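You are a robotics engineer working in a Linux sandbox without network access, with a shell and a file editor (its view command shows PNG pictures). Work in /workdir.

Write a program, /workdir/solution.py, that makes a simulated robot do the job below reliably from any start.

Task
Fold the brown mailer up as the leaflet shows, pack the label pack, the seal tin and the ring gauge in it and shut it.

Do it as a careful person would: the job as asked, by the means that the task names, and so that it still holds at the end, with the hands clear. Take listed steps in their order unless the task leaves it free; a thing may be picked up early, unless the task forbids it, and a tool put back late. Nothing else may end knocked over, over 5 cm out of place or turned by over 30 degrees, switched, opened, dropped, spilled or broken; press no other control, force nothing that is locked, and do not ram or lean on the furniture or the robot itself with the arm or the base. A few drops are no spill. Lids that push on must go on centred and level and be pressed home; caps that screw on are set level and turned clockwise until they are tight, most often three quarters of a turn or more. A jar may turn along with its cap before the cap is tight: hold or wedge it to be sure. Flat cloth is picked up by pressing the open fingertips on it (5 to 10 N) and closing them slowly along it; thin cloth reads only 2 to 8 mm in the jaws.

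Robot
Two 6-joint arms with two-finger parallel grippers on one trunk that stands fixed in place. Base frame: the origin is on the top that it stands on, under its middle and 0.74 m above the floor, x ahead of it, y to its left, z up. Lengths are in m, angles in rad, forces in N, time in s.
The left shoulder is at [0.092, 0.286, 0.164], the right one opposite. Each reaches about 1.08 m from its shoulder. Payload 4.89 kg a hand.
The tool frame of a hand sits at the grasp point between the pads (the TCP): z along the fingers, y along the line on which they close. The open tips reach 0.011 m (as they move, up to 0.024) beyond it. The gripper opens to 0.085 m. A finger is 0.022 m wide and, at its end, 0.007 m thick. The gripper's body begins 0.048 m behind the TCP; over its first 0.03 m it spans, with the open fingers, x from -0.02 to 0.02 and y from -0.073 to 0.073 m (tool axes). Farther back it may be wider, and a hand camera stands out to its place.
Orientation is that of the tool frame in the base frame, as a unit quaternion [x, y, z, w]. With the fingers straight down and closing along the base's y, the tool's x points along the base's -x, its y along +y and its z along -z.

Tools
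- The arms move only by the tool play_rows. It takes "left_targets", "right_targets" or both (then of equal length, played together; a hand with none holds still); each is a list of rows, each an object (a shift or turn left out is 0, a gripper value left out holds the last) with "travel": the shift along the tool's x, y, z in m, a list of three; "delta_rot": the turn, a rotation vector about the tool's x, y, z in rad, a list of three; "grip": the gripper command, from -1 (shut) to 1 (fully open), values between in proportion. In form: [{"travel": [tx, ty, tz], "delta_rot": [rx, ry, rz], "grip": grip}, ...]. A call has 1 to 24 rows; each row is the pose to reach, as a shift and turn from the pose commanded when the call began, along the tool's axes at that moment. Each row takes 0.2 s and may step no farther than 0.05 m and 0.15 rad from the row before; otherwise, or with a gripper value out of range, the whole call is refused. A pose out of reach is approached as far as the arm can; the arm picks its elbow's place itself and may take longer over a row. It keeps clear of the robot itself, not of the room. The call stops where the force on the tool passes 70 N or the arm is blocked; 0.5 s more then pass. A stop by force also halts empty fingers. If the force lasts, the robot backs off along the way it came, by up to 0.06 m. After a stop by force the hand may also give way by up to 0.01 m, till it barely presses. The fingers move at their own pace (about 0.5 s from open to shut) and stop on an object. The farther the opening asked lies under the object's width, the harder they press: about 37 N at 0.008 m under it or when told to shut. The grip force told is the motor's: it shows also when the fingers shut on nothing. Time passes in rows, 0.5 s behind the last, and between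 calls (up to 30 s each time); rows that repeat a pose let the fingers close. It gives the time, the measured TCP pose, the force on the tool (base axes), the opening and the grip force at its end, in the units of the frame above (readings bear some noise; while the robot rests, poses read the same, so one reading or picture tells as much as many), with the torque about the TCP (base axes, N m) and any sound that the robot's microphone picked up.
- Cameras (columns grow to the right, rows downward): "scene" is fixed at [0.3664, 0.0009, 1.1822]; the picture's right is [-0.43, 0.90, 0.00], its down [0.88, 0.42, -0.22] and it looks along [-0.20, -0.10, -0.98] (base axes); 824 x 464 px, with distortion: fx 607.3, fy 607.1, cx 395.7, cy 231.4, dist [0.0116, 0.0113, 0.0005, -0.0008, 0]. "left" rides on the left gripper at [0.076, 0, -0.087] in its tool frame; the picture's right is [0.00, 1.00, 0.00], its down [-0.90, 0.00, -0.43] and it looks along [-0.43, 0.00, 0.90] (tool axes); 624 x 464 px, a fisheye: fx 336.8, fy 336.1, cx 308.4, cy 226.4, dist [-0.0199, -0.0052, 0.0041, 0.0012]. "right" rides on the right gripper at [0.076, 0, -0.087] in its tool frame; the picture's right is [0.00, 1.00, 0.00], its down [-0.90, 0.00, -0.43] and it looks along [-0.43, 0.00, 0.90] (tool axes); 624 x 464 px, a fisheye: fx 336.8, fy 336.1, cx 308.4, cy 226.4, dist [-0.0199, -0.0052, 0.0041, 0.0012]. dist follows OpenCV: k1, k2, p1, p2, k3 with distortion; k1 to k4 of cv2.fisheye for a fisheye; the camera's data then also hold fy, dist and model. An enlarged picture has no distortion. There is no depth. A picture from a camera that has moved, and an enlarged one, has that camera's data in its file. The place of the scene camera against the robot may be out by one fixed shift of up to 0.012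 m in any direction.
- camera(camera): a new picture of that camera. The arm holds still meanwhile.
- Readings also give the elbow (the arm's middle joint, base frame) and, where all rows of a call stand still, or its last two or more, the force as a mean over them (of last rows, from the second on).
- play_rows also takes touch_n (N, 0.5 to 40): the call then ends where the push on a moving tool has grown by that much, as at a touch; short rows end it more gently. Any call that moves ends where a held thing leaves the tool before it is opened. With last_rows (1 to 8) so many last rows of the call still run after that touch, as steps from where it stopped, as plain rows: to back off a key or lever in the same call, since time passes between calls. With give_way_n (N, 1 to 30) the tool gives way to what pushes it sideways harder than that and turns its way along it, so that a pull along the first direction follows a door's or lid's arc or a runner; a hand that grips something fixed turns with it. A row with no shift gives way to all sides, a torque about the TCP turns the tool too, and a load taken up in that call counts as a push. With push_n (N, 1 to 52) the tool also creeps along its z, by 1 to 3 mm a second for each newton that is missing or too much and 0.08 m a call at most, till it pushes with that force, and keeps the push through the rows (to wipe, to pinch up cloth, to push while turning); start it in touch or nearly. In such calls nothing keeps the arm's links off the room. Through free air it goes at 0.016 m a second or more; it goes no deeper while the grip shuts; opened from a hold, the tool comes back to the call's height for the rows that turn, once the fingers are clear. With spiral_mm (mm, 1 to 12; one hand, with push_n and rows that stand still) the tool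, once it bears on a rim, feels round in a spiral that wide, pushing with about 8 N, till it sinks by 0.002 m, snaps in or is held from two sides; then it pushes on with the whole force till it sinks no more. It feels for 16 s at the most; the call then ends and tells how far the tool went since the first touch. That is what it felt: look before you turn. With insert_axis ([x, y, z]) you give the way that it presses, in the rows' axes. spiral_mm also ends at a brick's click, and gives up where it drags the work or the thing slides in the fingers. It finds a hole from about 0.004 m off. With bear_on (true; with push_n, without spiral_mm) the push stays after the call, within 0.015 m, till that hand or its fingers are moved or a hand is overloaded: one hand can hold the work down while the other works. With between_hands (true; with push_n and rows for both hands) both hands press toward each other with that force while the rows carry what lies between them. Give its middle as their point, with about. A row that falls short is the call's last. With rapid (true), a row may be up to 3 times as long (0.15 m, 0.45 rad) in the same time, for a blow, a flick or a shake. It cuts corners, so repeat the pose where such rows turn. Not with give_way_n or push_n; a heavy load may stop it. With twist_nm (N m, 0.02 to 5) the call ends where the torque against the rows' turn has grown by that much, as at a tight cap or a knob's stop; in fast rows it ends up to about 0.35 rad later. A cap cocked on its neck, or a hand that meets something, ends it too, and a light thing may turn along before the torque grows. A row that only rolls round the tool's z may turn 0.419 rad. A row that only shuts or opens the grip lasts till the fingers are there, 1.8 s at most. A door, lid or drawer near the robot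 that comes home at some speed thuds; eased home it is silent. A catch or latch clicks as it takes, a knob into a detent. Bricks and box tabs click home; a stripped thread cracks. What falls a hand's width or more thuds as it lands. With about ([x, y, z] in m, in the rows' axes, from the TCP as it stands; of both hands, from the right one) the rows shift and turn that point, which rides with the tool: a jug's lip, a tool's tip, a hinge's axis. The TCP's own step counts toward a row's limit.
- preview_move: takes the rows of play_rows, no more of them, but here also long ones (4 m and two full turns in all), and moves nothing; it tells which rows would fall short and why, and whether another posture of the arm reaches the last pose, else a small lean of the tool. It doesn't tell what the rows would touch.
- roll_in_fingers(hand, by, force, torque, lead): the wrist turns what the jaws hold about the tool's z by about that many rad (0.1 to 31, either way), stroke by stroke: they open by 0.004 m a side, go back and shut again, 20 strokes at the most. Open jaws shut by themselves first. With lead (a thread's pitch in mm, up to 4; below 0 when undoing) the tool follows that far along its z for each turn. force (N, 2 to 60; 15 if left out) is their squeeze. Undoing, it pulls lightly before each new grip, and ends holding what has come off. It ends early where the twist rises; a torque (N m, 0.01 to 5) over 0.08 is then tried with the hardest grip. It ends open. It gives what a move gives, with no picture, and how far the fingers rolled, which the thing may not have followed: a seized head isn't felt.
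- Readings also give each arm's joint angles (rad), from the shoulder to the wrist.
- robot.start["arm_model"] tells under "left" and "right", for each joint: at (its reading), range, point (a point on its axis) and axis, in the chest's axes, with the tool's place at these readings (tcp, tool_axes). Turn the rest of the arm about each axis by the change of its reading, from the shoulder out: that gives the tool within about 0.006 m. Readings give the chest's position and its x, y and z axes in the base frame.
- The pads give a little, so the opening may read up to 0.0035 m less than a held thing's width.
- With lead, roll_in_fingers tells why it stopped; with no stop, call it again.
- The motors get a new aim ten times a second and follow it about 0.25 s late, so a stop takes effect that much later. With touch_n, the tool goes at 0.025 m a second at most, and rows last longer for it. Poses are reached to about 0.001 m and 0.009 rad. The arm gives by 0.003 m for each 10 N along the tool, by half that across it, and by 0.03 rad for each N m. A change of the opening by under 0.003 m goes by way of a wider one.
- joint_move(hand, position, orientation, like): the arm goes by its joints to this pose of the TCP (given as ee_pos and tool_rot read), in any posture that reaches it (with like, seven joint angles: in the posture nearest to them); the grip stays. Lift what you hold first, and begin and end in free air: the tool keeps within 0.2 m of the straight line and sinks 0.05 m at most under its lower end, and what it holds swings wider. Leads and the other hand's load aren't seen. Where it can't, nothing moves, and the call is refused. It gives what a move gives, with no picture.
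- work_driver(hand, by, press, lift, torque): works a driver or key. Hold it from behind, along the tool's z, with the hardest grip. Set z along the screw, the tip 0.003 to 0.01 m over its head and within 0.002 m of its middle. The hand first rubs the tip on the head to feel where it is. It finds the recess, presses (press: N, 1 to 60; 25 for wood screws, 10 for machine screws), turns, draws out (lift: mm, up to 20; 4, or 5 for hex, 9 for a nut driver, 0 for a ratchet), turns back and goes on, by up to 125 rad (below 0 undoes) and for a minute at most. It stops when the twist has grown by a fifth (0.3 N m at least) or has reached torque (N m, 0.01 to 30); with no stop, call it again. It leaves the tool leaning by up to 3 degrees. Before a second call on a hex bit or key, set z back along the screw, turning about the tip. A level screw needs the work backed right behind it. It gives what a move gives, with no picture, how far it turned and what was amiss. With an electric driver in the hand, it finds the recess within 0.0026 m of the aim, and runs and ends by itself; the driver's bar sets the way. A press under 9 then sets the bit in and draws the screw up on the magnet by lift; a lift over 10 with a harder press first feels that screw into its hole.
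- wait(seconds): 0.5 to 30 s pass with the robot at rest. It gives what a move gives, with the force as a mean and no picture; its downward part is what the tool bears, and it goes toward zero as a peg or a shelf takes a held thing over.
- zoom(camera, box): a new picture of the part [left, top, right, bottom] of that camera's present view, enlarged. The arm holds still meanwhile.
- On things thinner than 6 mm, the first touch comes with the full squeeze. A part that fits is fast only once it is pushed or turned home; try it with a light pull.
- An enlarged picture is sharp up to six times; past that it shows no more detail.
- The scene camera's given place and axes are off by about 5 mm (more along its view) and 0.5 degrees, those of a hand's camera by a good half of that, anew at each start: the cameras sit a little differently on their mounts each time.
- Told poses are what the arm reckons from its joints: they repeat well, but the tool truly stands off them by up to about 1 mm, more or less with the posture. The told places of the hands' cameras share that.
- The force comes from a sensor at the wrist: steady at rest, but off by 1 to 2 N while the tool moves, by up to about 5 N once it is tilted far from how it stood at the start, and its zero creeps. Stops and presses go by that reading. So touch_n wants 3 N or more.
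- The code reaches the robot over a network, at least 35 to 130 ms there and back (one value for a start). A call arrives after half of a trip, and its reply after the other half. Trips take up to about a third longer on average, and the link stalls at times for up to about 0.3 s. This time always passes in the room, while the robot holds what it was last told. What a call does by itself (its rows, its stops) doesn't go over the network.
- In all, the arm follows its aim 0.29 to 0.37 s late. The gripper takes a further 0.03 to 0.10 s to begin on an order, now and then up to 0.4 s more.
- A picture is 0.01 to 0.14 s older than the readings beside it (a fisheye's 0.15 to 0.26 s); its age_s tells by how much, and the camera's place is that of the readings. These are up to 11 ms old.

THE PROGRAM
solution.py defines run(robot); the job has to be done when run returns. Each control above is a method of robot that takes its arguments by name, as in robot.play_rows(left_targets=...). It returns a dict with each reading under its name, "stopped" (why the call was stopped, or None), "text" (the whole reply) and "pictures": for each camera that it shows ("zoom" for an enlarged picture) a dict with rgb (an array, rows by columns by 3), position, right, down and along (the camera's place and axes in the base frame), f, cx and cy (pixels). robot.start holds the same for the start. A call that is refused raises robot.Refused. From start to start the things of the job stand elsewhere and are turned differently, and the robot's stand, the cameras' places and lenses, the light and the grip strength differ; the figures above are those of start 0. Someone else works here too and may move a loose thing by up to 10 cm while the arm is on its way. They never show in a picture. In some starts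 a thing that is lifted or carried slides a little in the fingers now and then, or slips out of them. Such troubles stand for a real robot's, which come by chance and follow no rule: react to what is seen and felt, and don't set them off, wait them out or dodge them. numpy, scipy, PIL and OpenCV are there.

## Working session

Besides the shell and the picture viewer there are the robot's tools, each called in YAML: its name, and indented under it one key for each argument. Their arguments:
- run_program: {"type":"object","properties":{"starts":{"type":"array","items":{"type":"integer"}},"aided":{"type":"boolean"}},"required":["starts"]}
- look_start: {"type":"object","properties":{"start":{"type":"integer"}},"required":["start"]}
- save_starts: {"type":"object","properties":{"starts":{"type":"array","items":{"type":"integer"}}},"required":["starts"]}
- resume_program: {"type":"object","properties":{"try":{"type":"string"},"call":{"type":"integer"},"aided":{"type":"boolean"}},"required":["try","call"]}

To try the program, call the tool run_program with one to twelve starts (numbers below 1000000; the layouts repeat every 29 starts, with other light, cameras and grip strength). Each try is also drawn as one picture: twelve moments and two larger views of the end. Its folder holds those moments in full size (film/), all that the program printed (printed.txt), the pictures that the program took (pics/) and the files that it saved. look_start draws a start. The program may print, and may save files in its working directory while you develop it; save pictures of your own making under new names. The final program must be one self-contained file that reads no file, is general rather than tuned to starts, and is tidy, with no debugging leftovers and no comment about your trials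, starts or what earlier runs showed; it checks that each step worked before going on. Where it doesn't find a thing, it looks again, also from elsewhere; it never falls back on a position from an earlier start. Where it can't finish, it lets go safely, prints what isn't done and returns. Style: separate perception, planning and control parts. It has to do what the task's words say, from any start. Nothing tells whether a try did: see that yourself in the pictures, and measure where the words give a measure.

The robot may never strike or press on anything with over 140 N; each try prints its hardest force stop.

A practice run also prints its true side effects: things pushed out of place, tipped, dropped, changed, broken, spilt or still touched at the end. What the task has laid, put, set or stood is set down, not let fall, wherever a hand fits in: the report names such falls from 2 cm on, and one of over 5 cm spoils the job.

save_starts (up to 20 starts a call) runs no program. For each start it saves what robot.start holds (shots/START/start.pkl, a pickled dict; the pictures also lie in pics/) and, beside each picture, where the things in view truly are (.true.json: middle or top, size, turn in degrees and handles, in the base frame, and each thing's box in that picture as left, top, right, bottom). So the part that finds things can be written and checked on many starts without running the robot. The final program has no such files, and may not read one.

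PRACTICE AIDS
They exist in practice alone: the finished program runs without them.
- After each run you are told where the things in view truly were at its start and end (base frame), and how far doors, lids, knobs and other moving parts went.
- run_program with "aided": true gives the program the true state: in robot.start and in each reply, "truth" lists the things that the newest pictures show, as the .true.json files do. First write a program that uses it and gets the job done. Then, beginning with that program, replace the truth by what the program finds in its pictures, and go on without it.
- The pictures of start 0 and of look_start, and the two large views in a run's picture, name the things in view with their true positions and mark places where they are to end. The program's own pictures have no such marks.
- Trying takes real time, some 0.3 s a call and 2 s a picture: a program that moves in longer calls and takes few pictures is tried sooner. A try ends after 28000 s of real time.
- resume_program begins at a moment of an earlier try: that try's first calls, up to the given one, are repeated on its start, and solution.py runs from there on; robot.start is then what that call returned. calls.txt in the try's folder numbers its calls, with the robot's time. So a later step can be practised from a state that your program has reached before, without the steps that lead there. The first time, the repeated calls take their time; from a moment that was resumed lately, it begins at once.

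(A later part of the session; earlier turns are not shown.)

View /tmp/in057.png

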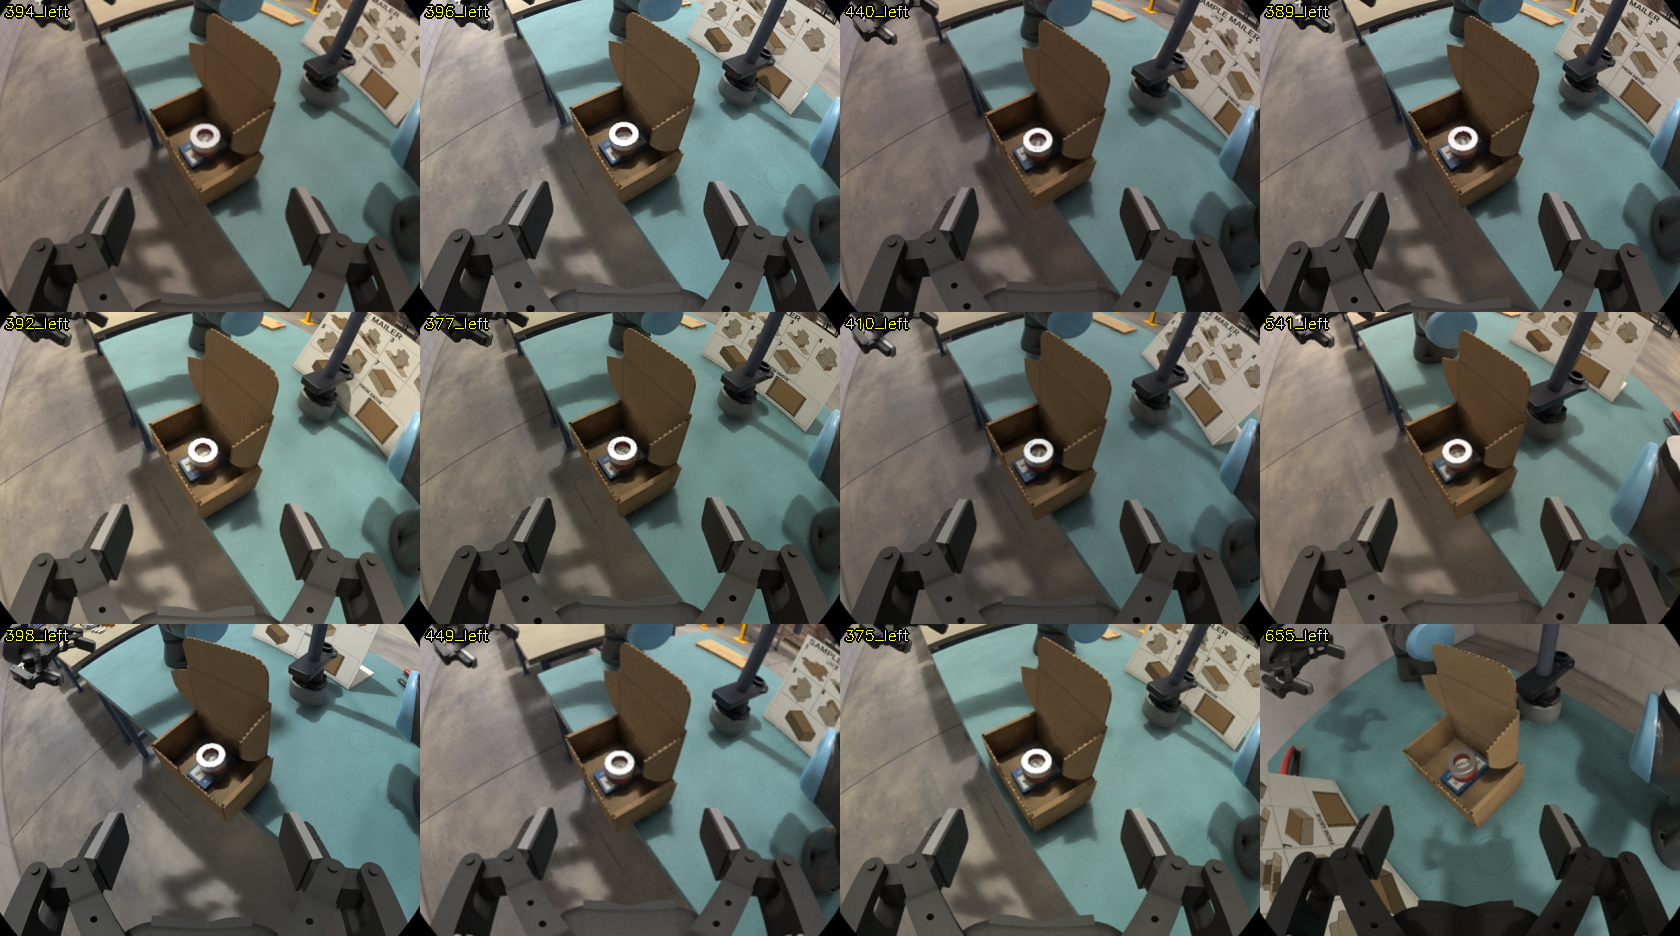

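View /tmp/end057.png

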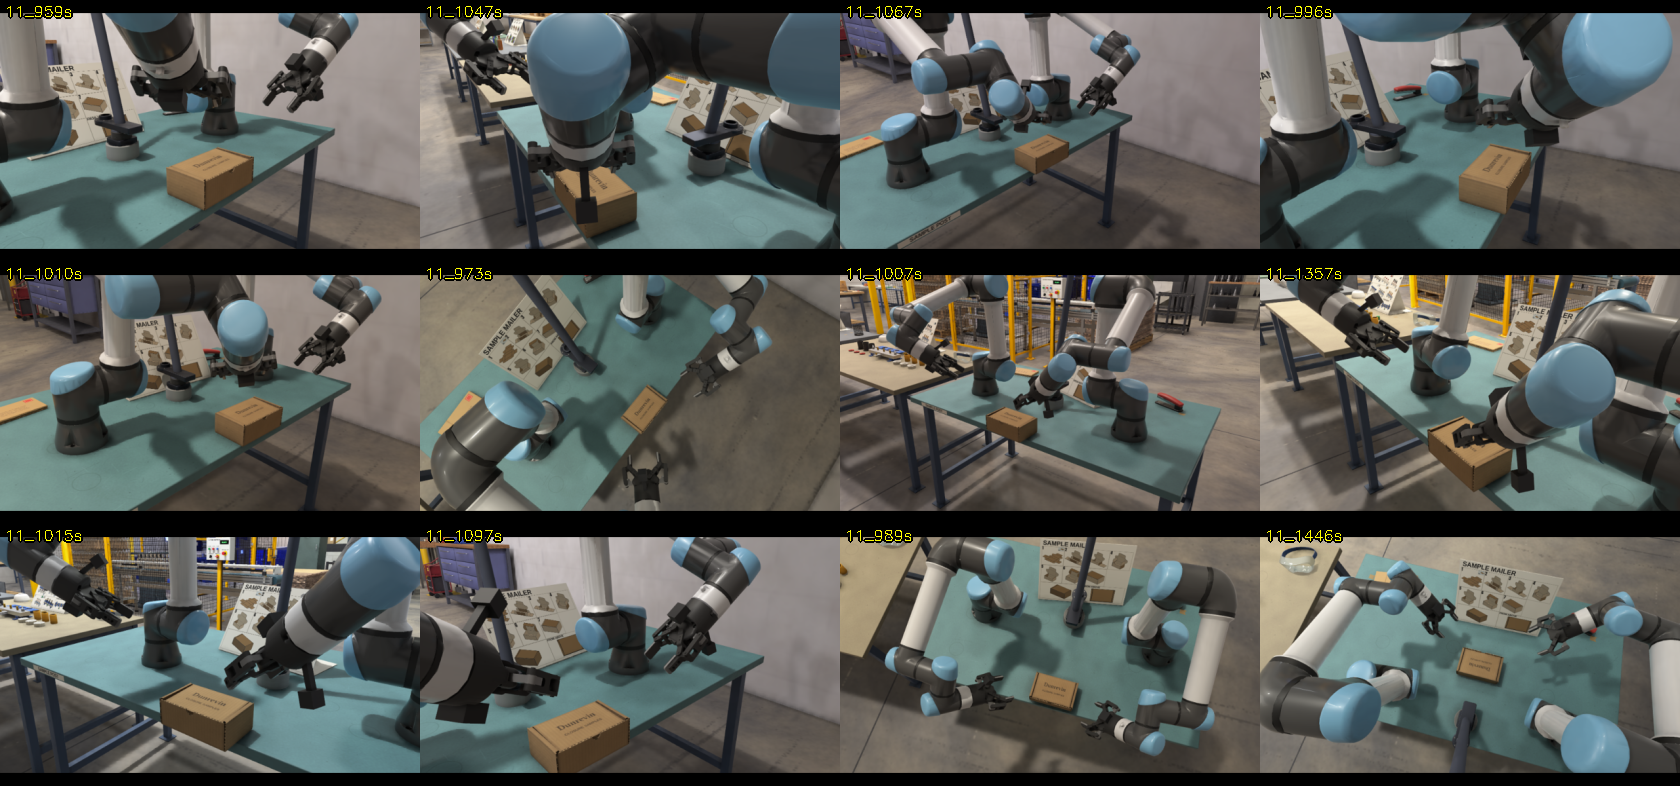

